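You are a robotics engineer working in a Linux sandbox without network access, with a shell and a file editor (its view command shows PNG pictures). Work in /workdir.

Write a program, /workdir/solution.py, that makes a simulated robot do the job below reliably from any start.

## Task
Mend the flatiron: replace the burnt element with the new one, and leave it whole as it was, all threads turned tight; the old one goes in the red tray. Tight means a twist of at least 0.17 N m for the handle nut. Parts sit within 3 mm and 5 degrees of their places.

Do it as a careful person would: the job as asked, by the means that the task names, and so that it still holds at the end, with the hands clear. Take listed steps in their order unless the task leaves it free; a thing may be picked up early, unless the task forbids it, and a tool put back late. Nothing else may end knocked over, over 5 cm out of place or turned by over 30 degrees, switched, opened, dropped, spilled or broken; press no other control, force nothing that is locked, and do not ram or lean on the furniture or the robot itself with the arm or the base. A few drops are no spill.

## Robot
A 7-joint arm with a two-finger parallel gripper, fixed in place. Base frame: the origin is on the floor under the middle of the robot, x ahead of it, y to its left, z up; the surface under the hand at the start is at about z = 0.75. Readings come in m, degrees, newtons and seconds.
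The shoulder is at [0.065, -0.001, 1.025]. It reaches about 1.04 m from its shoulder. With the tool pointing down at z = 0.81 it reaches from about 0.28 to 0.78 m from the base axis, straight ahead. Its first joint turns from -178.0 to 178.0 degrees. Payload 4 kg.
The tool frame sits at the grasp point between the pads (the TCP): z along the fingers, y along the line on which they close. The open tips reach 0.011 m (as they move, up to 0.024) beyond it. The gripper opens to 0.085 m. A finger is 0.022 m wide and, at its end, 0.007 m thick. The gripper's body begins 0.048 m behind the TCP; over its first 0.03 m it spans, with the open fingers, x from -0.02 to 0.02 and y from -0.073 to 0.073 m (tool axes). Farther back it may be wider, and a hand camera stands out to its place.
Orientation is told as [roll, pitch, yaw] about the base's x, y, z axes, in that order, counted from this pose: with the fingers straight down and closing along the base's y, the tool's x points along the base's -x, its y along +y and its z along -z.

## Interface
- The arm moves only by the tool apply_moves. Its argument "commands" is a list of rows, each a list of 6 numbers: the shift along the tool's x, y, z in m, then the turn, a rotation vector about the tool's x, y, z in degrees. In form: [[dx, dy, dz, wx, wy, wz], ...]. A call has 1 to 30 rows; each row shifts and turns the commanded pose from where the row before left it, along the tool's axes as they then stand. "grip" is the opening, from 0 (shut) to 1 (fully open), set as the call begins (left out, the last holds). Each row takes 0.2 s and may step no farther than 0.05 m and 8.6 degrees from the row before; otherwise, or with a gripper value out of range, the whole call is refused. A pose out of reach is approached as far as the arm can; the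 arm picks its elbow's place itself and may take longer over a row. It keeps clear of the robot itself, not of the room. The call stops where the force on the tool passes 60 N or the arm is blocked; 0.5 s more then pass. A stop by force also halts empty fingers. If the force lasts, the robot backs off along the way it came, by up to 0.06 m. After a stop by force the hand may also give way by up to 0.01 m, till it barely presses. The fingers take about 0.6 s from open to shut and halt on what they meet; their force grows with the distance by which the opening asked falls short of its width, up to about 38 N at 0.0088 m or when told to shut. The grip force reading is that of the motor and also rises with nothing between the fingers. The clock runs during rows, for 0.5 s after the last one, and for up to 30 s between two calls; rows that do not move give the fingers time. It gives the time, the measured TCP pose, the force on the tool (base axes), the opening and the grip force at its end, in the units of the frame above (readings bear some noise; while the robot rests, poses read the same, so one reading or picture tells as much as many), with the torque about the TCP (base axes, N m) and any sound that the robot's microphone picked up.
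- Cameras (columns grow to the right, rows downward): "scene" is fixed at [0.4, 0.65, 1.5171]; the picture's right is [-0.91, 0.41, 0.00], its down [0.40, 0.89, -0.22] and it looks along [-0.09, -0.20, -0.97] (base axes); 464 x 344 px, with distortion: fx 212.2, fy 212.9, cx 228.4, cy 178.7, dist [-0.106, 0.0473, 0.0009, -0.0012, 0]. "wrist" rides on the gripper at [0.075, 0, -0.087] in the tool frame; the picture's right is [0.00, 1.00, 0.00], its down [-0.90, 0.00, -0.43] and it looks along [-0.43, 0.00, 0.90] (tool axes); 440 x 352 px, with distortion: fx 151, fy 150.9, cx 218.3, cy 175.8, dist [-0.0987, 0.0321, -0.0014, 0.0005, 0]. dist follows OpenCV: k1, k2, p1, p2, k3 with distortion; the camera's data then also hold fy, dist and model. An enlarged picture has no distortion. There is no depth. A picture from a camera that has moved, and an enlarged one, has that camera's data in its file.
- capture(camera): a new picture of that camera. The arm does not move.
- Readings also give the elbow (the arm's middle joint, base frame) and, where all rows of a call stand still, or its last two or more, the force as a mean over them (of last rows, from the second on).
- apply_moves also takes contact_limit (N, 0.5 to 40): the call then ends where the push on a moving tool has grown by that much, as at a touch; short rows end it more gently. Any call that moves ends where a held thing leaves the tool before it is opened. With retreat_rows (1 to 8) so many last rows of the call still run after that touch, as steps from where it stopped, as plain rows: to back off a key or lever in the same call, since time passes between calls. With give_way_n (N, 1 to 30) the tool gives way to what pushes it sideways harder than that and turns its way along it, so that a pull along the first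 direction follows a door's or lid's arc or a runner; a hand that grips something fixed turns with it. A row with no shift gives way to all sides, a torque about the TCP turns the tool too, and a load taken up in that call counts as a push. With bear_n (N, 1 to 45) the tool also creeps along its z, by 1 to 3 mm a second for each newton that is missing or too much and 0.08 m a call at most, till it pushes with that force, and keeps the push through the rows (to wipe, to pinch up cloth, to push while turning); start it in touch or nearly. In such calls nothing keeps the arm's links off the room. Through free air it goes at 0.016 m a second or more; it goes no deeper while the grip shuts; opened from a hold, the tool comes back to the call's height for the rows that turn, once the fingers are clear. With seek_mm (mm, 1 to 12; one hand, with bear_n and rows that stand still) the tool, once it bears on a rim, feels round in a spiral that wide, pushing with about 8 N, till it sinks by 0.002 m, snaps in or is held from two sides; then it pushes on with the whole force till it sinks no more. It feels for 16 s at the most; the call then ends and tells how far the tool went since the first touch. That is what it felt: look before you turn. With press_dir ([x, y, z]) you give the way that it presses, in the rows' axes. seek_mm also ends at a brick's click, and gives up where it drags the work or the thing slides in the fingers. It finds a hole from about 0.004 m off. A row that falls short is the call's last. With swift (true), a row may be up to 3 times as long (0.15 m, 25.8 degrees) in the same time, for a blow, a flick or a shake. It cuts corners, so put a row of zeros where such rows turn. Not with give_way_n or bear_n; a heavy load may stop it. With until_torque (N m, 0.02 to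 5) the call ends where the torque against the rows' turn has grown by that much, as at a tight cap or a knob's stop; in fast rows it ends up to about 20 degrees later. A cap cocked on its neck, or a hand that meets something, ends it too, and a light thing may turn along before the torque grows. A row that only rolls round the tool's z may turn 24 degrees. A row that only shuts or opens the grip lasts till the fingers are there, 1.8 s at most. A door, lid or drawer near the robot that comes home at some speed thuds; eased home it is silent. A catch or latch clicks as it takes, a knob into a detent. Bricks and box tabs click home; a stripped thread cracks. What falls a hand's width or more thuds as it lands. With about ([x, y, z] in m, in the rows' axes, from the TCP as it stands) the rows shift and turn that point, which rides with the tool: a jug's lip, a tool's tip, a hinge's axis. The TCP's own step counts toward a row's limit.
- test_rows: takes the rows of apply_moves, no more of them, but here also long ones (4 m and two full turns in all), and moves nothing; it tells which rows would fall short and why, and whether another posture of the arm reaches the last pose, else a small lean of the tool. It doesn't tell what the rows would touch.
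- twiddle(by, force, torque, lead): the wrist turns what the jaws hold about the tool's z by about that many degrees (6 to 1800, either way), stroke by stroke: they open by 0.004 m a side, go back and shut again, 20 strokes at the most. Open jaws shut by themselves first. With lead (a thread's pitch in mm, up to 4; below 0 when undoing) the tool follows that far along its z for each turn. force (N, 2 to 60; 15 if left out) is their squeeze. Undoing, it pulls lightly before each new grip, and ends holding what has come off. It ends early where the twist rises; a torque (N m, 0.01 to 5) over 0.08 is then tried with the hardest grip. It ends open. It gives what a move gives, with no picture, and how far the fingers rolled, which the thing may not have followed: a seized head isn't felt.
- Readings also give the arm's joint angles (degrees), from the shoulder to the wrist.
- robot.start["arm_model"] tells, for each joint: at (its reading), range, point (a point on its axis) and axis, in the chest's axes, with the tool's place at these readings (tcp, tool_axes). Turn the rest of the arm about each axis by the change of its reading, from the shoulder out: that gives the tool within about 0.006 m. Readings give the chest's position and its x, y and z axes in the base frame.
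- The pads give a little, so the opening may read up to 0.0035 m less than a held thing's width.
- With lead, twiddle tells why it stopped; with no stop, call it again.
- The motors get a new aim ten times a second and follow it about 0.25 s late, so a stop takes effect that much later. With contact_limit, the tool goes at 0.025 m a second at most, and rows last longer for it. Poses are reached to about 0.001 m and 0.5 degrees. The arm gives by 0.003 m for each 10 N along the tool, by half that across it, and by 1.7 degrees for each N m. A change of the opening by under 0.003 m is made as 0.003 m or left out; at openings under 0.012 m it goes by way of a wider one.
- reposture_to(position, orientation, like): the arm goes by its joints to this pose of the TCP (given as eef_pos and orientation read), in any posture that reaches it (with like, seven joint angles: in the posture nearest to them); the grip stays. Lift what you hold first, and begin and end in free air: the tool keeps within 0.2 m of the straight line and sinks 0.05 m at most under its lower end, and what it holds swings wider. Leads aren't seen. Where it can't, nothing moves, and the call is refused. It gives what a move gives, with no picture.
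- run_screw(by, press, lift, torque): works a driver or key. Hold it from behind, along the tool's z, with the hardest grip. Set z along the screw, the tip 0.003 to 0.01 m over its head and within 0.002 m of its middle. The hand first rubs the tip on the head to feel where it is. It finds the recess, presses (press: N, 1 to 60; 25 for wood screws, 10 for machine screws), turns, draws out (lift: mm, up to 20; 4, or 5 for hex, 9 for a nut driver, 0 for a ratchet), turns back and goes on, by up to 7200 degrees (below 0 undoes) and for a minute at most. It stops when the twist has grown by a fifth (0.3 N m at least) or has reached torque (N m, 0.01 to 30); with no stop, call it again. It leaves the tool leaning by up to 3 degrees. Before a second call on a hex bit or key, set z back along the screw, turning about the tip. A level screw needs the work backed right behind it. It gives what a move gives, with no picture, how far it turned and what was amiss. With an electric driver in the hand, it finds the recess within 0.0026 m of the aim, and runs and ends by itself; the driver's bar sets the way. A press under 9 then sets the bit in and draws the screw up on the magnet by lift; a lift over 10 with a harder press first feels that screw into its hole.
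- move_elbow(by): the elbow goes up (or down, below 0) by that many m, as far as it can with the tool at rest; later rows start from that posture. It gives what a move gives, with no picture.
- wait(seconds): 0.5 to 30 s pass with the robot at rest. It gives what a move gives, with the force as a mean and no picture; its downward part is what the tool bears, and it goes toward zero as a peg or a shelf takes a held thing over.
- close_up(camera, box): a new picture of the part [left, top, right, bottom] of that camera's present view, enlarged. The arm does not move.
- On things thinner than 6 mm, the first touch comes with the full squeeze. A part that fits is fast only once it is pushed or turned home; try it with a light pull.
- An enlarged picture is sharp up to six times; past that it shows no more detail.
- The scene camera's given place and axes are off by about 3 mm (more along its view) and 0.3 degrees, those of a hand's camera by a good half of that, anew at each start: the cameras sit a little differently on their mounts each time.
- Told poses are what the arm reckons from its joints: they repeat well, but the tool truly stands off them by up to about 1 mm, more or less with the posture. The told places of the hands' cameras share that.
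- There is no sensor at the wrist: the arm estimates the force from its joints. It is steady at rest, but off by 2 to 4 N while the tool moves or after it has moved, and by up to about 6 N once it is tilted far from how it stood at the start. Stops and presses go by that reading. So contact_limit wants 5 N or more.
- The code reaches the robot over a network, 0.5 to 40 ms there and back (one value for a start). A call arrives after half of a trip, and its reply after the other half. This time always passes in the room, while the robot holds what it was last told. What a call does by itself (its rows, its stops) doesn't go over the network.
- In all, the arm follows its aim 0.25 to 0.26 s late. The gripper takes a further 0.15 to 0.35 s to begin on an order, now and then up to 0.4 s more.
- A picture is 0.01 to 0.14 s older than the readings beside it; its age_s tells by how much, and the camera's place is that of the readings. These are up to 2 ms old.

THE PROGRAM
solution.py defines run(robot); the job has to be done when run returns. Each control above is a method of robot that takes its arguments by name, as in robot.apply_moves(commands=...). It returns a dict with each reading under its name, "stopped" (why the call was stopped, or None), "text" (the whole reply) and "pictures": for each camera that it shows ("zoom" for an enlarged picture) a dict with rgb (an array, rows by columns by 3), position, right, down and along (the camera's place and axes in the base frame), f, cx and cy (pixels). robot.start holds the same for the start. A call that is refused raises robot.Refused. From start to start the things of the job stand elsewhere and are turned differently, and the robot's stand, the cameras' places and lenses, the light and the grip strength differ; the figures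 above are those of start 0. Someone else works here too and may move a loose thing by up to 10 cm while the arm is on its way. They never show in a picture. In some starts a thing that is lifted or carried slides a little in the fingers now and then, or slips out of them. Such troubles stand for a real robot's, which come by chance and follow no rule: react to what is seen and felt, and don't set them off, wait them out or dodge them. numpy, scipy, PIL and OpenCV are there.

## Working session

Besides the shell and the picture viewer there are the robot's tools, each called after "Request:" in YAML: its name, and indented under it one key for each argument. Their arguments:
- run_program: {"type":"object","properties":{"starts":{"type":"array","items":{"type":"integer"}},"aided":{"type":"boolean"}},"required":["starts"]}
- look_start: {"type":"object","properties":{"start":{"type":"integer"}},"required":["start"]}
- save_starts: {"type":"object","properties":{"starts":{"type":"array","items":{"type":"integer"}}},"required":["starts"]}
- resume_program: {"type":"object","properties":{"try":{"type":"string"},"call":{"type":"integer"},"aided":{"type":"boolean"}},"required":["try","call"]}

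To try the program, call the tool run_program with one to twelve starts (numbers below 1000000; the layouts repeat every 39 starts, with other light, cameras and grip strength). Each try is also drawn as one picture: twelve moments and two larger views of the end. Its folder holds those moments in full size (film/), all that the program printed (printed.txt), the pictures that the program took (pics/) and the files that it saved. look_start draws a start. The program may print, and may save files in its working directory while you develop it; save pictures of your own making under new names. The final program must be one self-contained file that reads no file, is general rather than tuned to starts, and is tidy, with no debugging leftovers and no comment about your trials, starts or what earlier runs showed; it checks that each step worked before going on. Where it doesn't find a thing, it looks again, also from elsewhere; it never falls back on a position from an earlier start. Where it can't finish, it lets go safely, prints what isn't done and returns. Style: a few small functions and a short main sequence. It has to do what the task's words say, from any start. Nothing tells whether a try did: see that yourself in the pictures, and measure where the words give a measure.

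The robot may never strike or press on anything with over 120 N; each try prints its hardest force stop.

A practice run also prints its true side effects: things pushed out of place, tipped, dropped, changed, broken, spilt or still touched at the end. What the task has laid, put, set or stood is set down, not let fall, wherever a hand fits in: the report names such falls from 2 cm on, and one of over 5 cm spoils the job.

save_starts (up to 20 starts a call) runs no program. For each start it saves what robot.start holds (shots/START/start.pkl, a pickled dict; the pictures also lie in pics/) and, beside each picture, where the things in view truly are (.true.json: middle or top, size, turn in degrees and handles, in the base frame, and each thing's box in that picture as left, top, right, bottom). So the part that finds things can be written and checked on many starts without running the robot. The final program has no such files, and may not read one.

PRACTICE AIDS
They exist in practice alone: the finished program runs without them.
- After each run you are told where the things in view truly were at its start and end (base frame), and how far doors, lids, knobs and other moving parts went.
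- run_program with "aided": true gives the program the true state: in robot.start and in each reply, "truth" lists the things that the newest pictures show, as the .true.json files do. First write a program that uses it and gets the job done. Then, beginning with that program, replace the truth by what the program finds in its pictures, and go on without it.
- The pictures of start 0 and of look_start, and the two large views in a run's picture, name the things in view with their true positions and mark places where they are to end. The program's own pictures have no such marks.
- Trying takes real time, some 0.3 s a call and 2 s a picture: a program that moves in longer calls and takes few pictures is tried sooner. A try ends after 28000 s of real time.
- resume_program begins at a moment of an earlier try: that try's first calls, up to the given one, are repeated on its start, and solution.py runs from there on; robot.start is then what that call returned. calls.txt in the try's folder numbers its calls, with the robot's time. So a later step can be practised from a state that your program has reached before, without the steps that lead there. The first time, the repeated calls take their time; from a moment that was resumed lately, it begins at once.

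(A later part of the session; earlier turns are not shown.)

```bash
cd /workdir && ls && wc -l src/* && cat build.py && cat src/00_head* src/10_geom* src/20_parts*
```

```text
P.json
all.txt
base.py
build.py
calib2.py
calib_shapes.py
dev.py
devlib.py
exp
fitsview.py
mm.py
mont.py
ortho.py
pics
runs
shapes_dev.py
shots
solution.py
src
src_old1
src_old2
start0
t1.py
t10.py
t11.py
t12.py
t13.py
t14.py
t15.py
t16.py
t17.py
t2.py
t3.py
t4.py
t5.py
t6.py
t7.py
t8.py
t9.py
tab.py
view
   18 src/00_head.py
  151 src/10_geom.py
   95 src/20_parts.py
  125 src/30_vision.py
   75 src/35_search.py
   77 src/37_table.py
  155 src/40_arm.py
  247 src/50_bench.py
  309 src/60_steps.py
   37 src/90_main.py
 1289 total
import sys, glob
# build.py            -> final file;  build.py dbg -> with diagnostics;  build.py file -> experiment in place of main
files = sorted(glob.glob('/workdir/src/*.py'))
if sys.argv[1:] == ['dbg']: files.append('/workdir/exp/debug.py')
elif sys.argv[1:]: files = files[:-1] + sys.argv[1:]
open('/workdir/solution.py','w').write(''.join(open(f).read() for f in files).rstrip()+'\n')
"""Mends the flatiron: takes it apart, swaps the element and builds it up again."""
from functools import cache
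from itertools import accumulate, chain, product

import cv2
import numpy as np
from numpy.linalg import inv, norm
from scipy import fft, ndimage
from scipy.spatial import ConvexHull
from scipy.spatial.transform import Rotation

TABLE = 0.75


class Mishap(Exception):
    """A step went otherwise than it was meant to."""


# ---------------------------------------------------------------- geometry

def pose(x=0.0, y=0.0, z=0.0, yaw=0.0):
    """A 4 x 4 pose that is turned by yaw degrees about z."""
    c, s = np.cos(np.radians(yaw)), np.sin(np.radians(yaw))
    return np.array([[c, -s, 0, x], [s, c, 0, y], [0, 0, 1, z], [0, 0, 0, 1.0]])


def nudge(six):
    """The pose of a shift (m) and a rotation vector (degrees)."""
    frame = np.eye(4)
    frame[:3, :3] = Rotation.from_rotvec(np.radians(six[3:])).as_matrix()
    frame[:3, 3] = six[:3]
    return frame


def tipped(about_x=0.0, about_y=0.0):
    return nudge(np.r_[0, 0, 0, about_x, about_y, 0])


def raised(at, by):
    return pose(z=by) @ at


def at_height(at, z):
    return raised(at, z - at[2, 3])


def six_of(frame):
    return np.r_[frame[:3, 3], Rotation.from_matrix(frame[:3, :3]).as_rotvec(degrees=True)]


def carried(frame, points):
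    return points @ frame[:3, :3].T + frame[:3, 3]


def yaw_of(frame):
    return np.degrees(np.arctan2(frame[1, 0], frame[0, 0]))


def tilt_of(frame):
    return np.degrees(np.arccos(np.clip(frame[2, 2], -1, 1)))


def wrap(degrees):
    return (degrees + 180) % 360 - 180


def gap(a, b):
    """The level distance between two poses."""
    return norm(a[:2, 3] - b[:2, 3])


def apart(a, b):
    """How far two poses differ, with a degree counted as 2 mm."""
    return norm(six_of(inv(a) @ b) * [1, 1, 1, 0.002, 0.002, 0.002])


def ring(x, y, z):
    return np.column_stack(np.broadcast_arrays(x, y, z)).astype(float)


def boat(back, nose, half, z, widest=-0.026):
    """The outline that soleplate, element, pressure plate and hood share."""
    aft, fore = np.linspace(1, 0, 3, endpoint=False), np.linspace(0, 1, 10)
    x = np.r_[widest + (back - widest) * aft, widest + (nose - widest) * fore]
    y = half * np.r_[1 - 0.126 * aft ** 1.6, np.maximum(1 - fore ** 2, 0.025)]
    return ring(np.r_[x, x[::-1]], np.r_[-y, y[::-1]], z)


def disc(x, radius, z, stretch=0.0):
    angle = np.radians(np.arange(7.5, 360, 15))
    return ring(x + radius * np.cos(angle) + stretch * np.sign(np.cos(angle)), radius * np.sin(angle), z)


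def oblong(x0, x1, y0, y1, z):
    return ring([x0, x1, x1, x0], [y0, y0, y1, y1], z)


def along(a, b, spacing=0.002):
    """Points on the segments from a to b, about evenly spaced, with their directions."""
    length = norm(b - a, axis=1)
    ends = np.cumsum(length)
    count = max(12, int(ends[-1] / spacing))
    s = (np.arange(count) + 0.5) * ends[-1] / count
    k = np.searchsorted(ends, s)
    way = (b - a)[k] / length[k, None]
    return np.hstack([b[k] - way * (ends[k] - s)[:, None], way])


class Solid:
    """A convex body, given by its rims from the bottom up; the lowest shows only with foot."""

    def __init__(self, *rims, foot=False):
        self.rims, self.foot = rims, foot
        self.planes = np.unique(ConvexHull(np.vstack(rims)).equations.round(5), axis=0)

    def hides(self, points, eye):
        depth = points @ self.planes[:, :3].T + self.planes[:, 3] + 0.0003
        rate = (eye - points) @ self.planes[:, :3].T + 1e-12
        t = -depth / rate
        return np.where(rate < 0, t, 0).max(1).clip(0) < np.where(rate > 0, t, 1).min(1).clip(None, 1)

    def flanks(self, eye):
        """The upright edges along which the body turns away from the eye."""
        edges = []
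        for low, high in zip(self.rims, self.rims[1:]):
            facing = (np.cross(np.roll(low, -1, 0) - low, high - low) * (eye - low)).sum(1) > 0
            turn = facing != np.roll(facing, 1)
            if turn.any() and high[0, 2] - low[0, 2] > 0.005:
                edges.append(along(low[turn], high[turn]))
        return edges


def block(x0, x1, y0, y1, z0, z1):
    return Solid(oblong(x0, x1, y0, y1, z0), oblong(x0, x1, y0, y1, z1))


def peg(x, radius, z0, z1):
    return Solid(disc(x, radius, z0), disc(x, radius, z1), foot=True)


class Shape:
    """Solids and flat marks: what a thing shows of edges, and what it hides."""

    def __init__(self, solids, marks=()):
        self.solids, self.marks = list(solids), list(marks)
        loops = [rim for solid in self.solids for rim in solid.rims[not solid.foot:]] + self.marks
        self.edges = np.vstack([along(loop, np.roll(loop, -1, 0)) for loop in loops])
        self.corners = np.vstack([rim for solid in self.solids for rim in solid.rims])
        hull = self.corners[ConvexHull(self.corners[:, :2]).vertices] * [1, 1, 0]
        self.outline = along(hull, np.roll(hull, -1, 0), 0.012)[:, :3]

    def lowest(self, at):
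        return carried(at, self.corners)[:, 2].min()

    def hides(self, points, eye):
        return np.any([solid.hides(points, eye) for solid in self.solids], axis=0)

    def seen_from(self, eye):
        edges = np.vstack([self.edges] + [e for solid in self.solids for e in solid.flanks(eye)])
        return edges[~self.hides(edges[:, :3], eye)]


def joined(placed):
    """One shape made of (shape, pose) pairs."""
    solids = [Solid(*(carried(at, rim) for rim in solid.rims), foot=solid.foot)
              for shape, at in placed for solid in shape.solids]
    return Shape(solids, [carried(at, mark) for shape, at in placed for mark in shape.marks])


# ---------------------------------------------------------------- the things
# A part's frame lies on its underside midway between the studs, x toward the nose.

STUDS = (-0.046, 0.046)
STUD_TOP = 0.0976
TRAY_FLOOR = 0.004


def holes(z):
    return [disc(x, 0.0036, z) for x in STUDS]


def sheet(back, nose, half, thick, foot=False):
    return Solid(boat(back, nose, half, 0), boat(back, nose, half, thick), foot=foot)


PINS = Shape([Solid(disc(x, 0.0029, 0.01), disc(x, 0.0029, 0.0953), disc(x, 0.0018, STUD_TOP)) for x in STUDS])
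SOLE = Shape([sheet(-0.088, 0.1118, 0.0515, 0.01)] + PINS.solids)
ELEMENT = Shape([sheet(-0.0778, 0.0902, 0.0411, 0.004), block(-0.0766, -0.0612, -0.0126, 0.0126, 0.004, 0.02)],
                holes(0.004))
PLATE = Shape([sheet(-0.0577, 0.082, 0.038, 0.006, foot=True), block(-0.036, 0.036, -0.007, 0.007, 0.006, 0.022)],
              holes(0.006))
HOOD = Shape([Solid(boat(-0.088, 0.1086, 0.0506, 0), boat(-0.0844, 0.1018, 0.0455, 0.0284)),
              peg(0, 0.0197, 0.0284, 0.0405)], holes(0.0284))
HANDLE = Shape([Solid(disc(0, 0.0121, 0.0323, 0.0483), disc(0, 0.0121, 0.0468, 0.0483), disc(0, 0.0087, 0.05, 0.0478),
                      foot=True)] + [peg(x, 0.0113, 0, 0.0323) for x in STUDS], holes(0.05))
NUT = Shape([Solid(disc(0, 0.0124, 0.005), disc(0, 0.012, 0.014), foot=True), peg(0, 0.0072, 0, 0.005)],
            [disc(0, 0.0037, z) for z in (0, 0.014)])
TRAY = Shape([block(-0.1095, 0.1095, -0.0645, 0.0645, 0, 0.028)])


LEAN = 60
ASKEW = [pose()] + [tipped(tilt * np.cos(way), tilt * np.sin(way))
                    for tilt, count in ((12, 6), (24, 10), (36, 14)) for way in np.arange(count) * 2 * np.pi / count]
RESTS = [tipped(degrees) for degrees in (0, 90, 180)]


def turning_grips(places):
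    """Grips across an upright cylinder by which it is set up from its side, or laid there from its head."""
    return [pose(x, 0, z, 90) @ tipped(0, pitch) @ pose(z=back)
            for x in places for z, pitch, back in ((0.011, LEAN, 0.02), (0.0023, LEAN + 90, 0.0185))]


class Thing:
    """A thing of the job.

    It has a seat on the iron, a pose of the hand on it and a width there, turns that leave it
    looking the same, attitudes in which it may land after a fall and further grips for those.
    """

    def __init__(self, name, shape, seat=None, grip=None, width=None, turns=(0,), attitudes=ASKEW, grips=()):
        self.name, self.shape, self.seat, self.grip, self.width = name, shape, seat, grip, width
        self.turns, self.attitudes, self.grips = turns, attitudes, [grip, *grips]
        self.middle = pose(*(shape.corners.min(0) + shape.corners.max(0)) / 2)


iron = Thing("iron", SOLE, None, pose(z=0.0975), 0.024)
tray = Thing("red tray", TRAY, turns=(0, 180))
burnt, fresh = (Thing(name, ELEMENT, pose(z=0.01), pose(-0.073, 0, 0.031, 180), 0.0255)
                for name in ("burnt element", "new element"))
plate = Thing("pressure plate", PLATE, pose(z=0.014), pose(z=0.033), 0.014)
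hood = Thing("hood", HOOD, pose(z=0.0105), pose(z=0.054), 0.04)
handle = Thing("handle", HANDLE, pose(z=0.039), pose(z=0.0585), 0.024, (0, 180),
               [tilt @ rest for rest in RESTS for tilt in ASKEW], turning_grips(STUDS))
nuts = [Thing(name, NUT, pose(x, 0, 0.089), pose(z=0.03), 0.0245, range(-180, 180, 5),
              [tipped(degrees) for degrees in range(0, 181, 45)], turning_grips([0]))
        for name, x in zip(("rear nut", "front nut"), STUDS)]


def finger_tips(opening):
    """How far the fingers reach below the grasp point."""
    return np.sqrt(0.0567 ** 2 - (opening / 2 - 0.0055) ** 2) - 0.032


def hand_shape(opening):
    """Palm, pads, fingers and knuckles."""
    half, tip = opening / 2, finger_tips(opening)
    solids = [block(-0.021, 0.021, -0.075, 0.075, 0.056, 0.08), block(-0.038, 0.038, -0.075, 0.075, 0.075, 0.085)]
    for side in (-1, 1):
        solids += [block(-0.012, 0.012, side * (half - 0.0005), side * (half + 0.008), -0.0005 - tip, 0.038 - tip),
                   block(-0.009, 0.009, side * (half + 0.002), side * (half + 0.016), 0.008 - tip, 0.04 - tip),
                   Solid(oblong(-0.0205, 0.0205, side * (half + 0.0005), side * (half + 0.022), 0.037 - tip),
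                         oblong(-0.0205, 0.0205, side * 0.0055, side * 0.075, 0.065))]
    return Shape(solids)


def intrusion(points, opening):
    """How far points in the hand's frame lie in the way of its fingers, knuckles, palm or camera as it comes down."""
    half, tip = opening / 2, finger_tips(opening)
    boxes = [(-0.011, 0.011, half + 0.012, -tip), (-0.021, 0.021, half + 0.025, 0.037 - tip),
             (-0.021, 0.021, 0.075, 0.048), (-0.04, 0.04, 0.045, 0.075), (-0.1, 0, 0.03, 0.065)]
    x, y, z = points.T
    return max(np.min([x - x0, x1 - x, y1 - abs(y), z - z0], axis=0).max() for x0, x1, y1, z0 in boxes)
```

```bash
cd /workdir && cat src/30_vision* src/35_search* src/37_table*
```

```text
# ---------------------------------------------------------------- seeing

def sample(image, uv):
    uv = np.clip(uv, -9, 9999).astype(np.float32)
    return cv2.remap(image, uv[..., 0], uv[..., 1], cv2.INTER_LINEAR, borderMode=cv2.BORDER_REPLICATE)


def slopes(image):
    return [cv2.Scharr(image, cv2.CV_32F, dx, 1 - dx, scale=1 / 32) for dx in (1, 0)]


class View:
    """A picture with its camera."""

    def __init__(self, picture, mount=np.eye(4)):
        told = np.eye(4)
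        told[:3] = np.column_stack([picture[key] for key in ("right", "down", "along", "position")])
        self.camera = told @ mount
        self.focal = np.array([picture["f"], picture.get("fy", picture["f"])])
        self.centre = np.array([picture["cx"], picture["cy"]])
        self.dist = picture.get("dist", np.zeros(5))
        self.rgb = picture["rgb"].astype(np.float32)
        self.tone = cv2.GaussianBlur(16 * np.sqrt(self.rgb + 6), (0, 0), 0.7)
        self.slopes = slopes(self.tone)
        self.grain = max(0.5, float(np.median(norm(self.slopes[0], axis=2))))
        self.open, self.blockers = np.pad(np.ones(np.subtract(self.rgb.shape[:2], 4), np.float32), 2), []

    def block(self, shape, at):
        """Notes something that stands in the way."""
        self.blockers.append((shape, at))
        for solid in shape.solids:
            corners = self.project(carried(at, np.vstack(solid.rims))).clip(-4000, 4000)
            cv2.fillConvexPoly(self.open, cv2.convexHull(np.int32(corners)), 0)

    def project(self, points, camera=None):
        local = carried(inv(self.camera if camera is None else camera), points)
        depth = np.maximum(local[..., 2], 1e-3)
        x, y = local[..., 0] / depth, local[..., 1] / depth
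        k1, k2, p1, p2, k3 = self.dist
        r2 = x * x + y * y
        gain = 1 + r2 * (k1 + r2 * (k2 + r2 * k3))
        bent = [x * gain + 2 * p1 * x * y + p2 * (r2 + 2 * x * x), y * gain + p1 * (r2 + 2 * y * y) + 2 * p2 * x * y]
        return np.stack(bent, -1) * self.focal + self.centre

    def shows(self, points):
        uv = self.project(points)
        clear = np.all((uv > 2) & (uv < np.array(self.rgb.shape[1::-1]) - 3), axis=-1)
        for shape, at in self.blockers:
            back = inv(at)
            clear[clear] = ~shape.hides(carried(back, points[clear]), carried(back, self.camera[:3, 3]))
        return clear

    def edges_of(self, shape, at):
        edges = shape.seen_from(carried(inv(at), self.camera[:3, 3]))
        return edges[self.shows(carried(at, edges[:, :3]))]

    def match(self, edges, at, camera, reach):
        """For each model edge: its normal, how far off a like edge lies in the picture (px), and its weight."""
        uv = self.project(carried(at, edges[:, :3]), camera)
        way = self.project(carried(at, edges[:, :3] + 1e-4 * edges[:, 3:]), camera) - uv
        normal = way[:, ::-1] * [1, -1] / (norm(way, axis=1, keepdims=True) + 1e-12)
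        steps = np.arange(-np.ceil(reach) - 1, np.ceil(reach) + 1.5)
        gx, gy = (sample(g, uv[:, None] + normal[:, None] * steps[:, None]) for g in self.slopes)
        nx, ny = normal.T[:, :, None, None].astype(np.float32)
        across, aside = norm(gx * nx + gy * ny, axis=2), norm(gy * nx - gx * ny, axis=2)
        before, here, after = across[:, :-2], across[:, 1:-1], across[:, 2:]
        peak = (here >= before) & (here > after) & (here > 2.5 * aside[:, 1:-1]) & (here > 2.5 * self.grain)
        offset = steps[1:-1] + 0.5 * (after - before) / np.maximum(2 * here - before - after, 1e-6)
        weight = peak * here / (here + 6 * self.grain)
        best = np.arange(len(uv)), np.argmax(weight * np.exp(-1.5 * (offset / reach) ** 2), axis=1)
        return normal, np.where(peak[best], offset[best], 0), weight[best]


FLAT = np.array([0.01, 0.01, 0.0007, 0.15, 0.15, 10])
SNUG = np.array([0.001, 0.001, 0.0002, 0.01, 0.01, 1])
PINCHED = np.array([0.005, 0.001, 0.005, 1, 0.7, 2])
LOOSE = np.array([0.01, 0.01, 0.01, 8, 8, 8])
MOUNTED = np.array([0.0015, 0.0015, 0.0015, 0.2, 0.2, 0.2])
FIXED = np.full(6, 1e-7)
UNITS = np.array([1e-4, 1e-4, 1e-4, 0.05, 0.05, 0.05])
SEEN = 0.55
CLEARLY_SEEN = 0.75


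def fit(views, shape, start, freedom=FLAT, reach=0.005, mount_freedom=FIXED):
    """Draws a shape onto the edges in the views.

    Returns its pose, the share of its edges that the views bear out, and the
    correction of the camera's mount, as far as that is left free.
    """
    state, prior = np.zeros(12), np.r_[freedom, mount_freedom] ** -2.0
    steps = np.diag(np.r_[UNITS, UNITS])[:12 if mount_freedom is not FIXED else 6]
    for turn, shrink in enumerate((1, 1, 0.7, 0.5, 0.35, 0.25, 0.15, 0, 0)):
        at, mount = start @ nudge(state[:6]), nudge(state[6:])
        if turn in (0, 5):
            shown = [(view, view.edges_of(shape, at)) for view in views]
            shown = [(view, edges) for view, edges in shown if len(edges) > 8]
            if not shown:
                return start, 0.0, np.eye(4)
        trials = [(start @ nudge(s[:6]), nudge(s[6:])) for s in state + steps]
        normal_matrix, pull, agree = np.diag(prior), -prior * state, []
        for view, edges in shown:
            pixels = max(1.5, shrink * reach * view.focal[0] / norm(view.camera[:3, 3] - at[:3, 3]))
            normal, offset, weight = view.match(edges, at, view.camera @ mount, pixels)
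            uv = view.project(carried(at, edges[:, :3]), view.camera @ mount)
            moved = np.array([view.project(carried(a, edges[:, :3]), view.camera @ m) - uv for a, m in trials])
            rates = np.zeros((12, len(edges)))
            rates[:len(steps)] = (moved * normal).sum(2) / steps.sum(1)[:, None]
            agree.append((weight > 0) & (abs(offset) < 1.2))
            weight = weight / (1 + (2 * offset / pixels) ** 2) / 4
            normal_matrix += (rates * weight) @ rates.T
            pull += (rates * weight) @ offset
        state += np.linalg.solve(normal_matrix, pull)
    return start @ nudge(state[:6]), float(np.concatenate(agree).mean()), nudge(state[6:])


def best_fit(view, shape, start, other_starts, freedom):
    """The pose and share from one start or, where these leave a doubt, clearly better ones from another."""
    first = fit([view], shape, start, freedom)[:2]
    if first[1] > CLEARLY_SEEN:
        return first
    other = max((fit([view], shape, at, freedom)[:2] for at in other_starts), key=lambda found: found[1])
    return other if other[1] > first[1] + 0.05 else first


CELL = 0.004


class Grid:
    """A square of level cells about a place."""

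    def __init__(self, at, span):
        self.shape = (int(2 * span / CELL),) * 2
        self.corner = at[:2, 3] - span

    def points(self, z):
        i, j = np.indices(self.shape)
        return np.dstack([self.corner[0] + i * CELL, self.corner[1] + j * CELL, np.full(self.shape, z)])

    def cells(self, points):
        cells = np.clip(((points[..., :2] - self.corner) / CELL).round().astype(int), 0, self.shape[0] - 1)
        return cells[..., 0], cells[..., 1]

    def cover(self, outlines, margin=0.0):
        """The cells within margin of any of the convex outlines."""
        inside = np.zeros(self.shape, np.uint8)
        for outline in outlines:
            cv2.fillConvexPoly(inside, cv2.convexHull(np.int32(self.cells(outline)[::-1]).T), 1)
        return clearance(inside == 0) <= margin

    def laid_out(self, view, z):
        """A picture as it falls on the cells at a height, and how much it counts at each."""
        points, eye = self.points(z), view.camera[:3, 3]
        blur = 0.3 * CELL * view.focal[0] / (eye[2] - z)
        uv = view.project(points)
        steep = (eye[2] - z) / norm(points - eye, axis=2)
        return sample(cv2.GaussianBlur(view.tone, (0, 0), blur), uv), steep ** 6 * (sample(view.open, uv) > 0.99)


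def clearance(mask):
    """How far each cell lies inside the mask."""
    return CELL * cv2.distanceTransform(mask.astype(np.uint8), cv2.DIST_L2, cv2.DIST_MASK_PRECISE)


def edge_field(views, grid, z):
    """The edges at a height, as complex numbers at twice the angle of their normals."""
    field, count = 0, 1e-6
    for view in views:
        image, weight = grid.laid_out(view, z)
        gy, gx = slopes(image)
        edge = ((gx + 1j * gy) ** 2).sum(2)
        field, count = field + weight * edge / (abs(edge) + 40), count + weight
    return ndimage.gaussian_filter(field / count, 0.7).astype(np.complex64)


def likely_poses(views, shape, grid, attitudes, lifts):
    """Where the edges in the views look most like the shape, in one of the attitudes, so many cm over the table."""
    field = cache(lambda level: fft.fft2(edge_field(views, grid, TABLE + 0.01 * level)))
    yaws = np.arange(0, 360, 6)
    turns, found = np.exp(1j * np.radians(yaws))[:, None], []
    for attitude in attitudes:
        attitude = raised(attitude, -shape.lowest(attitude))
        edges = shape.seen_from(9 * attitude[2, :3])
        points, ways = carried(attitude, edges[:, :3]), edges[:, 3:] @ attitude[:2, :3].T @ [1, 1j]
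        levels, stamps = (points[:, 2] / 0.01).round(), {}
        for level in np.unique(levels[abs(ways) > 0.3]):
            spots = (turns * (points[levels == level, :2] @ [1, 1j]) / CELL).round()
            stamp = np.zeros((len(yaws), *grid.shape), np.complex64)
            np.add.at(stamp, (yaws[:, None] // 6, spots.real.astype(int), spots.imag.astype(int)),
                      -(turns * ways[levels == level]) ** 2)
            stamps[level] = fft.fft2(stamp).conj()
        for lift in lifts:
            likeness = fft.ifft2(sum(field(level + lift) * stamp for level, stamp in stamps.items())).real
            best = likeness.max(0)
            peaks = np.argwhere((best == ndimage.maximum_filter(best, 9)) & (best > 0.5 * best.max()))
            found += [(best[i, j], pose(*grid.corner + CELL * np.array([i, j]), TABLE + 0.01 * lift,
                                        yaws[likeness[:, i, j].argmax()]) @ attitude) for i, j in peaks]
    return [at for _, at in sorted(found, key=lambda peak: -peak[0])]


HAND_BALLS = np.array([[0, 0, 0.02], [-0.075, 0, 0.087], [0, 0, 0.1], [0, 0, 0.2]])
HAND_RADII = np.array([0.06, 0.035, 0.06, 0.05])
KNUCKLES = np.array(list(product((-0.015, 0.015), np.linspace(-0.04, 0.04, 6), [0])))


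def roughness(image):
    return norm(np.dstack(slopes(image - cv2.GaussianBlur(image, (0, 0), 2))), axis=2)


class Table:
    """A map of the table top, and of the room beside whatever else stands on it."""

    def __init__(self, views, middle, placed):
        self.grid = grid = Grid(middle, 0.64)
        rough, tint, count = 0, 0, 1e-6
        for view in views:
            for shape, at in placed:
                view.block(shape, at)
            image, weight = grid.laid_out(view, TABLE)
            weight = weight * (clearance(weight > 0) > 2 * CELL)
            rough = rough + weight * roughness(image)
            tint, count = tint + weight * np.log(image[..., 0] / image[..., 2]), count + weight
        outlines = [carried(at, shape.outline) for shape, at in placed]
        smooth = (ndimage.gaussian_filter(rough / count, 0.6) < 2.2) & (count > 0.01)
        tint = ndimage.median_filter(tint / count, 5)
        tint -= np.median(tint[smooth & grid.cover(outlines, 0.05)])
        patches, number = ndimage.label(clearance(smooth & (abs(tint) < 0.024)) > 2 * CELL)
        alike = abs(ndimage.median(tint, patches, np.arange(number + 1))) < 0.013
        alike &= np.bincount(patches.ravel()) * CELL ** 2 > 0.003
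        bare = clearance(~alike[patches] | (patches == 0)) <= 2 * CELL
        points = grid.points(TABLE)[..., :2]
        sides = ConvexHull(points[bare | grid.cover(outlines)])
        beyond = points @ sides.equations[:, :2].T + sides.equations[:, 2] > 0
        lengths = norm(np.diff(sides.points[sides.simplices], axis=1), axis=(1, 2))
        front = np.argmax(lengths * (sides.equations[:, 2] > 0))
        self.top = (bare | grid.cover(outlines, 0.03)) & ~beyond.any(2)
        self.open = clearance(clearance(~self.top & ~beyond[..., front]) <= 3 * CELL) > 3 * CELL
        self.room = clearance(self.open) - clearance(~self.open)

    def still_bare(self, view, outline):
        """Tells whether a view shows only the top within an outline; what else it shows goes on the map."""
        image, weight = self.grid.laid_out(view, TABLE)
        rough = (roughness(image) > 8) & self.grid.cover([outline]) & (clearance(weight > 0) > 4 * CELL)
        if rough.sum() < 8:
            return True
        self.top &= clearance(~rough) > 0.02
        return False

    def crowding(self, hands, load=()):
        """How far the hand and the outline of its load come too near to other things, summed over the poses."""
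        points = np.vstack([HAND_BALLS, *load])
        needed = np.r_[HAND_RADII, np.zeros(len(load))] + 0.02
        room = self.room[self.grid.cells(np.array([carried(hand, points) for hand in hands]))]
        return (needed - room).max(1).clip(0).sum()

    def best_place(self, grip, outline, taken, tall, cost, yaws=range(0, 360, 10)):
        """The cheapest pose for an outline on the bare top, with room for the hand; None if there is none."""
        outline = np.vstack([outline.mean(0) + share * (outline - outline.mean(0)) for share in (1, 0.6, 0.2)])
        space = clearance(self.top & ~self.grid.cover(taken))
        room = np.minimum(self.room, clearance(~self.grid.cover(tall)))
        spots = self.grid.points(TABLE)[::2, ::2][space[::2, ::2] > 0.015]
        best, lowest = None, np.inf
        for yaw in yaws:
            hand = pose(yaw=yaw) @ grip
            beside = space[self.grid.cells(spots[:, None] + carried(pose(yaw=yaw), outline))].min(1)
            above = room[self.grid.cells(spots[:, None] + carried(hand, HAND_BALLS))] - HAND_RADII
            out = spots + hand[:3, 3] - SHOULDER
            reach = norm(out[:, :2], axis=1)
            turned = wrap(180 - np.degrees(np.arctan2(out[:, 1], out[:, 0])) + yaw_of(hand))
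            price = (cost(spots, yaw) + 300 * (0.035 - beside).clip(0) ** 2 + 300 * (0.04 - above.min(1)).clip(0) ** 2
                     + 0.0005 * abs(turned) + 10 * (reach - 0.66).clip(0))
            price[(beside < CELL) | (reach > 0.72) | (reach < 0.33) | (abs(turned) > 160)] = np.inf
            if price.min() < lowest:
                best, lowest = pose(*spots[price.argmin()], yaw), price.min()
        return best
```

```bash
cd /workdir && cat src/40_arm* src/50_bench*
```

```text
# ---------------------------------------------------------------- the arm
# The hand's pose is told upright: z points up the fingers and x away from the camera.

UPRIGHT = np.diag([-1.0, 1.0, -1.0, 1.0])
SHOULDER = np.array([0.06, 0.0, 1.025])
WRIST = 0.3095
REACH = 0.722
FULL_OPENING = 0.085


def bearing(at):
    return np.degrees(np.arctan2(*(at[:2, 3] - SHOULDER[:2])[::-1]))


def radius(at):
    return norm(at[:2, 3] - SHOULDER[:2])


def twist(at):
    """How far the wrist is turned from the middle of its range."""
    return wrap(180 - bearing(at) + yaw_of(at))


def facing(at, turned=0.0):
    """The upright pose at a place that has the wrist turned so far."""
    return pose(*at[:3, 3], bearing(at) - 180 + turned)


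def polar(degrees, out, z):
    return pose(*SHOULDER[:2], 0, degrees) @ pose(out, 0, z, 180)


def leaned(at):
    """The pose, leaning as much as it takes to have the wrist within reach."""
    axis = np.cross(at[:3, 3] - SHOULDER, at[:3, 2])
    axis = at[:3, :3].T @ axis / norm(axis)
    for degrees in np.arange(0, 30, 0.25):
        leaning = at @ nudge(np.r_[0, 0, 0, axis * degrees])
        if norm(leaning[:3, 3] + WRIST * leaning[:3, 2] - SHOULDER) <= REACH:
            break
    return leaning


def between(a, b, step=0.04, pivot=np.eye(4), via=None):
    """Poses from a to b that keep the wrist within its range.

    The pivot goes straight; with via it goes by that place and does its turning there.
    """
    first, last = (np.r_[(at @ pivot)[:3, 3], twist(at) + wrap(twist(at @ pivot) - twist(at)),
                         six_of(pose(yaw=-yaw_of(at)) @ at)[3:]] for at in (a, b))
    stations = [first, last] if via is None else [first, np.r_[via, first[2:]], np.r_[via, last[2:]], last]
    poses = []
    for start, end in zip(stations, stations[1:]):
        turn = abs(end[3] - start[3] + wrap(bearing(pose(*end[:3])) - bearing(pose(*start[:3]))))
        count = int(np.ceil(max(norm(end[:3] - start[:3]) / step, np.hypot(turn, norm(end[4:] - start[4:])) / 7.8, 1)))
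        poses += [facing(pose(*s[:3]), s[3]) @ nudge(np.r_[0, 0, 0, s[4:]]) @ inv(pivot)
                  for s in np.linspace(start, end, count + 1)[1:]]
    return poses


class Arm:
    """The robot, with an estimate of the pose it was last told: the joints stick a little short of that."""

    def __init__(self, robot):
        self.robot, self.reading = robot, robot.start
        self.aim = self.hand
        self.lens = robot.start["pictures"]["wrist"]
        self.to_camera = inv(self.hand) @ View(self.lens).camera
        self.mount = np.eye(4)

    @property
    def hand(self):
        at = pose(*self.reading["eef_pos"])
        at[:3, :3] = Rotation.from_euler("xyz", self.reading["orientation"], degrees=True).as_matrix()
        return at

    @property
    def opening(self):
        return self.reading["opening"]

    @property
    def torque(self):
        return self.reading["wrist_torque"][2]

    def take_note(self, reading, path):
        """Keeps the reply to a move along a path; tells whether the hand got to its end."""
        self.reading, self.aim = reading, path[-1]
        hand, stopped = self.hand, reading["stopped"]
        if stopped:
            line = [a @ nudge(six_of(inv(a) @ b) * k / 20) for a, b in zip(path, path[1:]) for k in range(21)]
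            self.aim = min(line, key=lambda at: apart(at, hand)) if "row's line" in stopped else hand
        arrived = apart(self.aim, hand) < 0.012
        self.aim = self.aim @ nudge(six_of(inv(self.aim) @ hand) * (0.15 if arrived else 1))
        if stopped and "asked" not in stopped:
            raise Mishap("the arm " + stopped.split(";")[0])
        return arrived and not stopped

    def rows(self, steps, **options):
        """Runs steps given as poses in the hand's frame; tells whether all of them ran."""
        rows = []
        for step in steps:
            six = six_of(step).round(8)
            count = int(np.ceil(max(norm(six[:3]) / 0.049, norm(six[3:]) / (8.5 if six[:5].any() else 23.9), 1)))
            rows += [inv(nudge(six * k / count)) @ nudge(six * (k + 1) / count) for k in range(count)]
        for first in range(0, len(rows), 30):
            batch = rows[first:first + 30]
            commands = [six_of(UPRIGHT @ row @ UPRIGHT).round(7).tolist() for row in batch]
            path = list(accumulate(batch, np.matmul, initial=self.aim))
            if not self.take_note(self.robot.apply_moves(commands=commands, **options), path):
                return False
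        return True

    def follow(self, poses, **options):
        poses = [self.aim] + [leaned(at) for at in poses]
        return self.rows([inv(a) @ b for a, b in zip(poses, poses[1:])], **options)

    def go(self, goal, step=0.04, **options):
        return self.follow(between(self.aim, goal, step), **options)

    def swing(self, goal):
        """Goes through free air to a pose and has the elbow up there."""
        angles = Rotation.from_matrix(goal[:3, :3]).as_euler("xyz", degrees=True)
        try:
            reading = self.robot.reposture_to(position=goal[:3, 3].tolist(), orientation=angles.tolist(),
                                              like=[float(bearing(goal)), 30, 0, 70, 0, 80, float(twist(goal))])
        except self.robot.Refused:
            return self.go(goal)
        return self.take_note(reading, [self.aim, goal])

    def fingers(self, opening):
        self.rows([pose()], grip=min(1.0, opening / FULL_OPENING))

    def roll(self, degrees):
        self.rows([pose(yaw=step) for step in np.diff(np.linspace(0, degrees, 2 + abs(degrees) // 23))])

    def feel(self, goal, limit=6, step=0.002):
        """Goes slowly toward a pose; tells whether it got there without meeting anything."""
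        return self.go(goal, step, contact_limit=limit)

    def look(self, points):
        """A picture from the hand, enlarged to the points."""
        uv = View(self.lens).project(points, self.hand @ self.to_camera)
        size = np.array(self.lens["rgb"].shape[1::-1])
        half = size / 2 * np.clip(((np.ptp(uv, axis=0) + 16) / size).max(), 0.25, 1)
        middle = np.clip((uv.min(0) + uv.max(0)) / 2, half, size - half)
        return self.picture(np.r_[middle - half, middle + half])

    def picture(self, box):
        reply = self.robot.close_up(camera="wrist", box=[int(round(edge)) for edge in box])
        view = View(reply["pictures"]["zoom"], self.mount)
        view.hand = view.camera @ inv(self.to_camera @ self.mount)
        view.block(hand_shape(self.opening), view.hand)
        return view


# ---------------------------------------------------------------- knowing where things are

OVER_IRON = TABLE + 0.118
LOOK_HEIGHT = TABLE + 0.16
OVER_ALL = TABLE + 0.28
SURVEY_HEIGHT = TABLE + 0.4
JAW_ROOM = 0.016
SHIFTS = [pose(x, y) for x, y in product((-0.008, 0, 0.008), repeat=2)]
SLIDES = [nudge(np.r_[x, 0, z, 0, pitch, 0])
          for x, z, pitch in product((-0.007, 0, 0.007), (-0.007, 0, 0.007), range(-16, 17, 4))]


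def overhead(thing, turned=0):
    """For a thing's place, the hand pose that has the camera over it."""
    return lambda at: at @ thing.middle @ pose(yaw=turned) @ pose(0.04)


def lies_level(at):
    return tilt_of(at) < 1 and at[2, 3] < TABLE + TRAY_FLOOR + 0.001


class Bench:
    """Which parts are on the iron, where the other things lie, and what the hand holds."""

    def __init__(self, robot):
        self.arm = Arm(robot)
        self.stack = [burnt, plate, hood, handle] + nuts
        self.places, self.table = {}, None
        self.held, self.hold = None, None

    def shape_of(self, thing):
        if thing is not iron:
            return thing.shape
        return joined([(SOLE, pose())] + [(part.shape, part.seat) for part in self.stack])

    def place_of(self, thing):
        return self.places[iron] @ thing.seat if thing in self.stack else self.places[thing]

    def outlines(self, things):
        return [carried(self.places[thing], thing.shape.corners) for thing in things]

    def over_seat(self, thing, at):
        return thing is not iron and gap(at, self.places[iron] @ thing.seat) < 0.02

    def in_tray(self, thing, at):
        if thing is tray or tray not in self.places:
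            return False
        return np.all(abs(carried(inv(self.places[tray]) @ at, thing.shape.corners)[:, :2]) < TRAY.corners.max(0)[:2])

    def note_place(self, thing, at, level=False):
        """Notes a thing's pose, squarely on the table or in the tray if it is about so or known to be level."""
        before, floor = self.places.get(thing, at), TABLE + TRAY_FLOOR * self.in_tray(thing, at)
        at = min((at @ pose(yaw=turn) for turn in thing.turns), key=lambda turned: -turned[:3, 0] @ before[:3, 0])
        axis = np.cross([0, 0, 1], at[2, :3])
        square = at @ nudge(np.r_[0, 0, 0, axis / (norm(axis) + 1e-9) * ((tilt_of(at) + 45) % 90 - 45)])
        square = raised(square, floor - thing.shape.lowest(square))
        off = norm(carried(square - at, thing.shape.corners), axis=1).max()
        self.places[thing] = square if level or off < 0.003 else at

    def best_grip(self, thing):
        """The grip on a loose thing that has the hand most nearly upright and clear of all else."""
        at, opening = self.places[thing], thing.width + JAW_ROOM
        others = np.vstack([carried(place, self.shape_of(other).edges[:, :3])
                            for other, place in self.places.items() if other is not thing])
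        top = Grid(at, 0.2).points(TABLE).reshape(-1, 3)

        def price(option):
            hand = at @ pose(yaw=option[0]) @ option[1]
            return (tilt_of(hand) / 50 + 3 * abs(hand[2, 1]) + abs(twist(hand)) / 1000 + abs(option[0]) / 500
                    + 100 * max(0, intrusion(carried(inv(hand), others), opening) + 0.008)
                    + 100 * max(0, intrusion(carried(inv(hand), top), opening))
                    + 5 * self.table.crowding([hand]) + apart(hand, leaned(hand)) * 50)
        turn, grip = min(product(thing.turns, thing.grips), key=price)
        self.places[thing] = at @ pose(yaw=turn)
        return grip

    def carry_height(self, hand):
        """The height at which a hand that is turned so keeps its load over the iron."""
        if self.held is None:
            return LOOK_HEIGHT
        return hand[2, 3] + (TABLE + 0.003 if self.held is iron else OVER_IRON) - self.held.shape.lowest(hand @ self.hold)

    def route(self, goal):
        """A level way to a pose that keeps hand and load off whatever else stands on the table."""
        start = at_height(self.arm.aim, max(self.arm.aim[2, 3], goal[2, 3]))
        end = at_height(goal, start[2, 3])
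        load = carried(self.hold, self.held.shape.outline) if self.held else ()
        pivot = pose(*load.mean(0)[:2]) if self.held else pose()
        ways = [between(start, end, pivot=pivot)]
        if start[2, 3] < OVER_ALL - 0.01 and self.table.crowding(ways[0], load) > 0.03:
            spots = self.table.grid.points(0)[::12, ::12, :2][self.table.top[::12, ::12]]
            detour = norm(spots - start[:2, 3], axis=1) + norm(spots - end[:2, 3], axis=1) - gap(start, end)
            near = (detour < 0.25) & (abs(norm(spots - SHOULDER[:2], axis=1) - 0.51) < 0.12)
            ways += [between(start, end, pivot=pivot, via=spot) for spot in spots[near]]
            ways.sort(key=lambda way: self.table.crowding(way, load) + 0.005 * len(way))
        return between(self.arm.aim, start) + ways[0] + between(end, goal)

    def travel(self, goal, **options):
        """Goes to a pose, or to as far above it as clears the iron."""
        if not self.arm.follow(self.route(at_height(goal, max(goal[2, 3], self.carry_height(goal)))), **options):
            raise Mishap("the arm was held up on its way")

    def aside(self, place):
        """The hand pose beside a place for the load from which the load doesn't hide it."""
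        goal = overhead(self.held, yaw_of(self.held.grip))(place)
        if self.held in nuts:
            return goal
        load = carried(self.hold, self.held.shape.outline)
        return min((goal @ pose(0, side * 0.13) for side in (-1, 1)),
                   key=lambda at: 10 * self.table.crowding([at], load) + gap(at, self.arm.aim)
                   + 10 * max(0, radius(at) - 0.68) + abs(twist(at) - twist(goal)) / 300)

    def with_load(self, view):
        if self.held:
            view.block(self.held.shape, view.hand @ self.hold)
        return view

    def look_at(self, shape, at):
        return self.with_load(self.arm.look(carried(at, shape.corners)))

    def overviews(self, near):
        """Ever more views of the table from above, ever farther to both sides."""
        arm, views = self.arm, []
        rows, columns = arm.lens["rgb"].shape[:2]
        for offsets in ((-32, 0, 32), (-16, 16), (-64, 64)):
            for degrees in sorted(bearing(near) + np.array(offsets), reverse=bool(bearing(arm.aim) > bearing(near))):
                move = arm.go if self.held else arm.swing
                arm.go(at_height(arm.aim, SURVEY_HEIGHT))
                move(polar(degrees, np.clip(radius(near) - 0.1, 0.36, 0.55), SURVEY_HEIGHT) @ tipped(0, 10))
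                views.append(self.with_load(arm.picture([columns * 0.16, 0, columns * 0.84, rows * 0.68])))
            yield views

    def search(self, thing, views, grid, fallen=False):
        """The poses in which the views show a thing, the best first and leaving out its twin."""
        shape, found = self.shape_of(thing), []
        twins = [self.place_of(other) for other in (*self.places, *self.stack)
                 if other is not thing and other.shape is thing.shape and iron in self.places]
        attitudes, lifts, freedom = (thing.attitudes, (0, 1, 2, 4, 6, 8), LOOSE) if fallen else ([pose()], [0], FLAT)
        starts = [at for at in likely_poses(views, shape, grid, attitudes, lifts)
                  if all(gap(at @ thing.middle, twin @ thing.middle) > 0.02 for twin in twins)]
        for start in starts[:40 if fallen else 6]:
            at, score, _ = fit(views, shape, fit(views, shape, start, freedom, reach=0.008)[0], freedom)
            if score > SEEN and shape.lowest(at) > TABLE - 0.008:
                found.append(((score - 0.5) * sum(len(view.edges_of(shape, at)) for view in views), at))
        return [at for _, at in sorted(found, key=lambda entry: -entry[0])]

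    def guesses(self, thing, fallen=False):
        """Where a lost thing may be, going by ever more views from above."""
        for views in self.overviews(self.places[iron]):
            grid, tried = Grid(self.places[thing], 0.32 if len(views) < 4 else 0.48), []
            for at in self.search(thing, views, grid, fallen):
                if len(tried) < 3 and all(gap(at, other) > 0.04 for other in tried):
                    tried.append(at)
                    yield at

    def glance(self, thing, at):
        """Looks for a thing from where the hand is; gives the view if it lies level at about that place."""
        shape = self.shape_of(thing)
        view = self.look_at(shape, at)
        seen, score = best_fit(view, shape, at, [at @ shift for shift in SHIFTS], FLAT)
        if score < SEEN:
            return None
        if thing is iron and not set(nuts) <= set(self.stack):
            for part in self.stack:
                view.block(part.shape, seen @ part.seat)
            seen = fit([view], PINS, seen, SNUG, reach=0.0015)[0]
        self.note_place(thing, seen, level=True)
        return view

    def locate(self, thing, stand):
        """Finds the iron or the tray exactly, from the hand pose that stand gives for its place."""
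        for at in chain([self.places[thing]], self.guesses(thing)):
            self.travel(stand(at))
            view = self.glance(thing, at)
            if view:
                return view
        raise Mishap(f"can't find the {thing.name}")

    def examine(self, part, at):
        """Looks at a place from three sides; tells whether the part lies about there, in whatever attitude."""
        middle, views = facing(at_height(at @ part.middle, OVER_ALL)), []
        for x, y in ((0, -0.12), (0.1, 0), (0, 0.12)):
            self.travel(middle @ pose(x, y))
            views.append(self.look_at(part.shape, at))
        for seen in self.search(part, views, Grid(at, 0.16), fallen=True)[:1]:
            if fit(views, part.shape, seen, LOOSE)[1] > SEEN + 0.05:
                self.note_place(part, seen)
                return True
        return False

    def find(self, part):
        """Finds a loose part exactly, also one that has fallen or was moved."""
        at = self.places[part]
        if lies_level(at):
            self.travel(overhead(part, yaw_of(part.grip))(at))
            if self.glance(part, at):
                return
        if not any(self.examine(part, guess) for guess in self.guesses(part, fallen=True)):
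            raise Mishap(f"can't find the {part.name}")

    def sees_seated(self, part):
        """Tells whether a part that isn't yet counted to the stack sits on top of it."""
        shape, at = joined([(self.shape_of(iron), pose()), (part.shape, part.seat)]), self.places[iron]
        self.travel(overhead(iron, yaw_of(part.grip))(at))
        view = self.look_at(shape, at)
        seen = best_fit(view, shape, at, [at @ shift for shift in SHIFTS], FLAT)[0]
        return fit([view], part.shape, seen @ part.seat, SNUG, reach=0.002)[1] > 0.5

    def check_hold(self):
        """Sees how the thing sits in the fingers; tells whether it could be made out."""
        if abs(self.arm.opening - self.held.width) > 0.004:
            raise Mishap(f"the {self.held.name} isn't in the fingers")
        view = self.arm.look(carried(self.arm.hand @ self.hold, self.held.shape.corners))
        slid = [view.hand @ slide @ self.hold for slide in SLIDES]
        seen, score = best_fit(view, self.held.shape, view.hand @ self.hold, slid, PINCHED)
        if score > SEEN:
            self.hold = inv(view.hand) @ seen
        return score > SEEN


def survey(bench):
    """Finds the iron, the new element and the tray, and maps the table."""
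    ahead = polar(bearing(bench.arm.hand), 0.5, TABLE)
    scene = View(bench.arm.robot.start["pictures"]["scene"])
    near = (bench.search(iron, [scene], Grid(ahead, 0.8)) + [ahead])[0]
    for views in bench.overviews(near):
        found = {thing: bench.search(thing, views, Grid(near, 0.64)) for thing in (iron, fresh, tray)}
        if all(found.values()):
            for thing, poses in found.items():
                bench.note_place(thing, poses[0], level=True)
            placed = [(bench.shape_of(thing), at) for thing, at in bench.places.items()]
            bench.table = Table(views, bench.places[iron], placed)
            return
    raise Mishap("can't find the " + " or the ".join(thing.name for thing in found if not found[thing]))


def calibrate(bench):
    """Learns from three views of the iron how the hand's camera truly sits."""
    for _ in range(3):
        views = [bench.locate(iron, overhead(iron, turned)) for turned in (-75, 0, 75)]
        _, score, mount = fit(views, bench.shape_of(iron), bench.places[iron], mount_freedom=MOUNTED)
        if score > SEEN + 0.1:
            bench.arm.mount = mount
            return
    raise Mishap("the pictures of the iron don't agree")
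```

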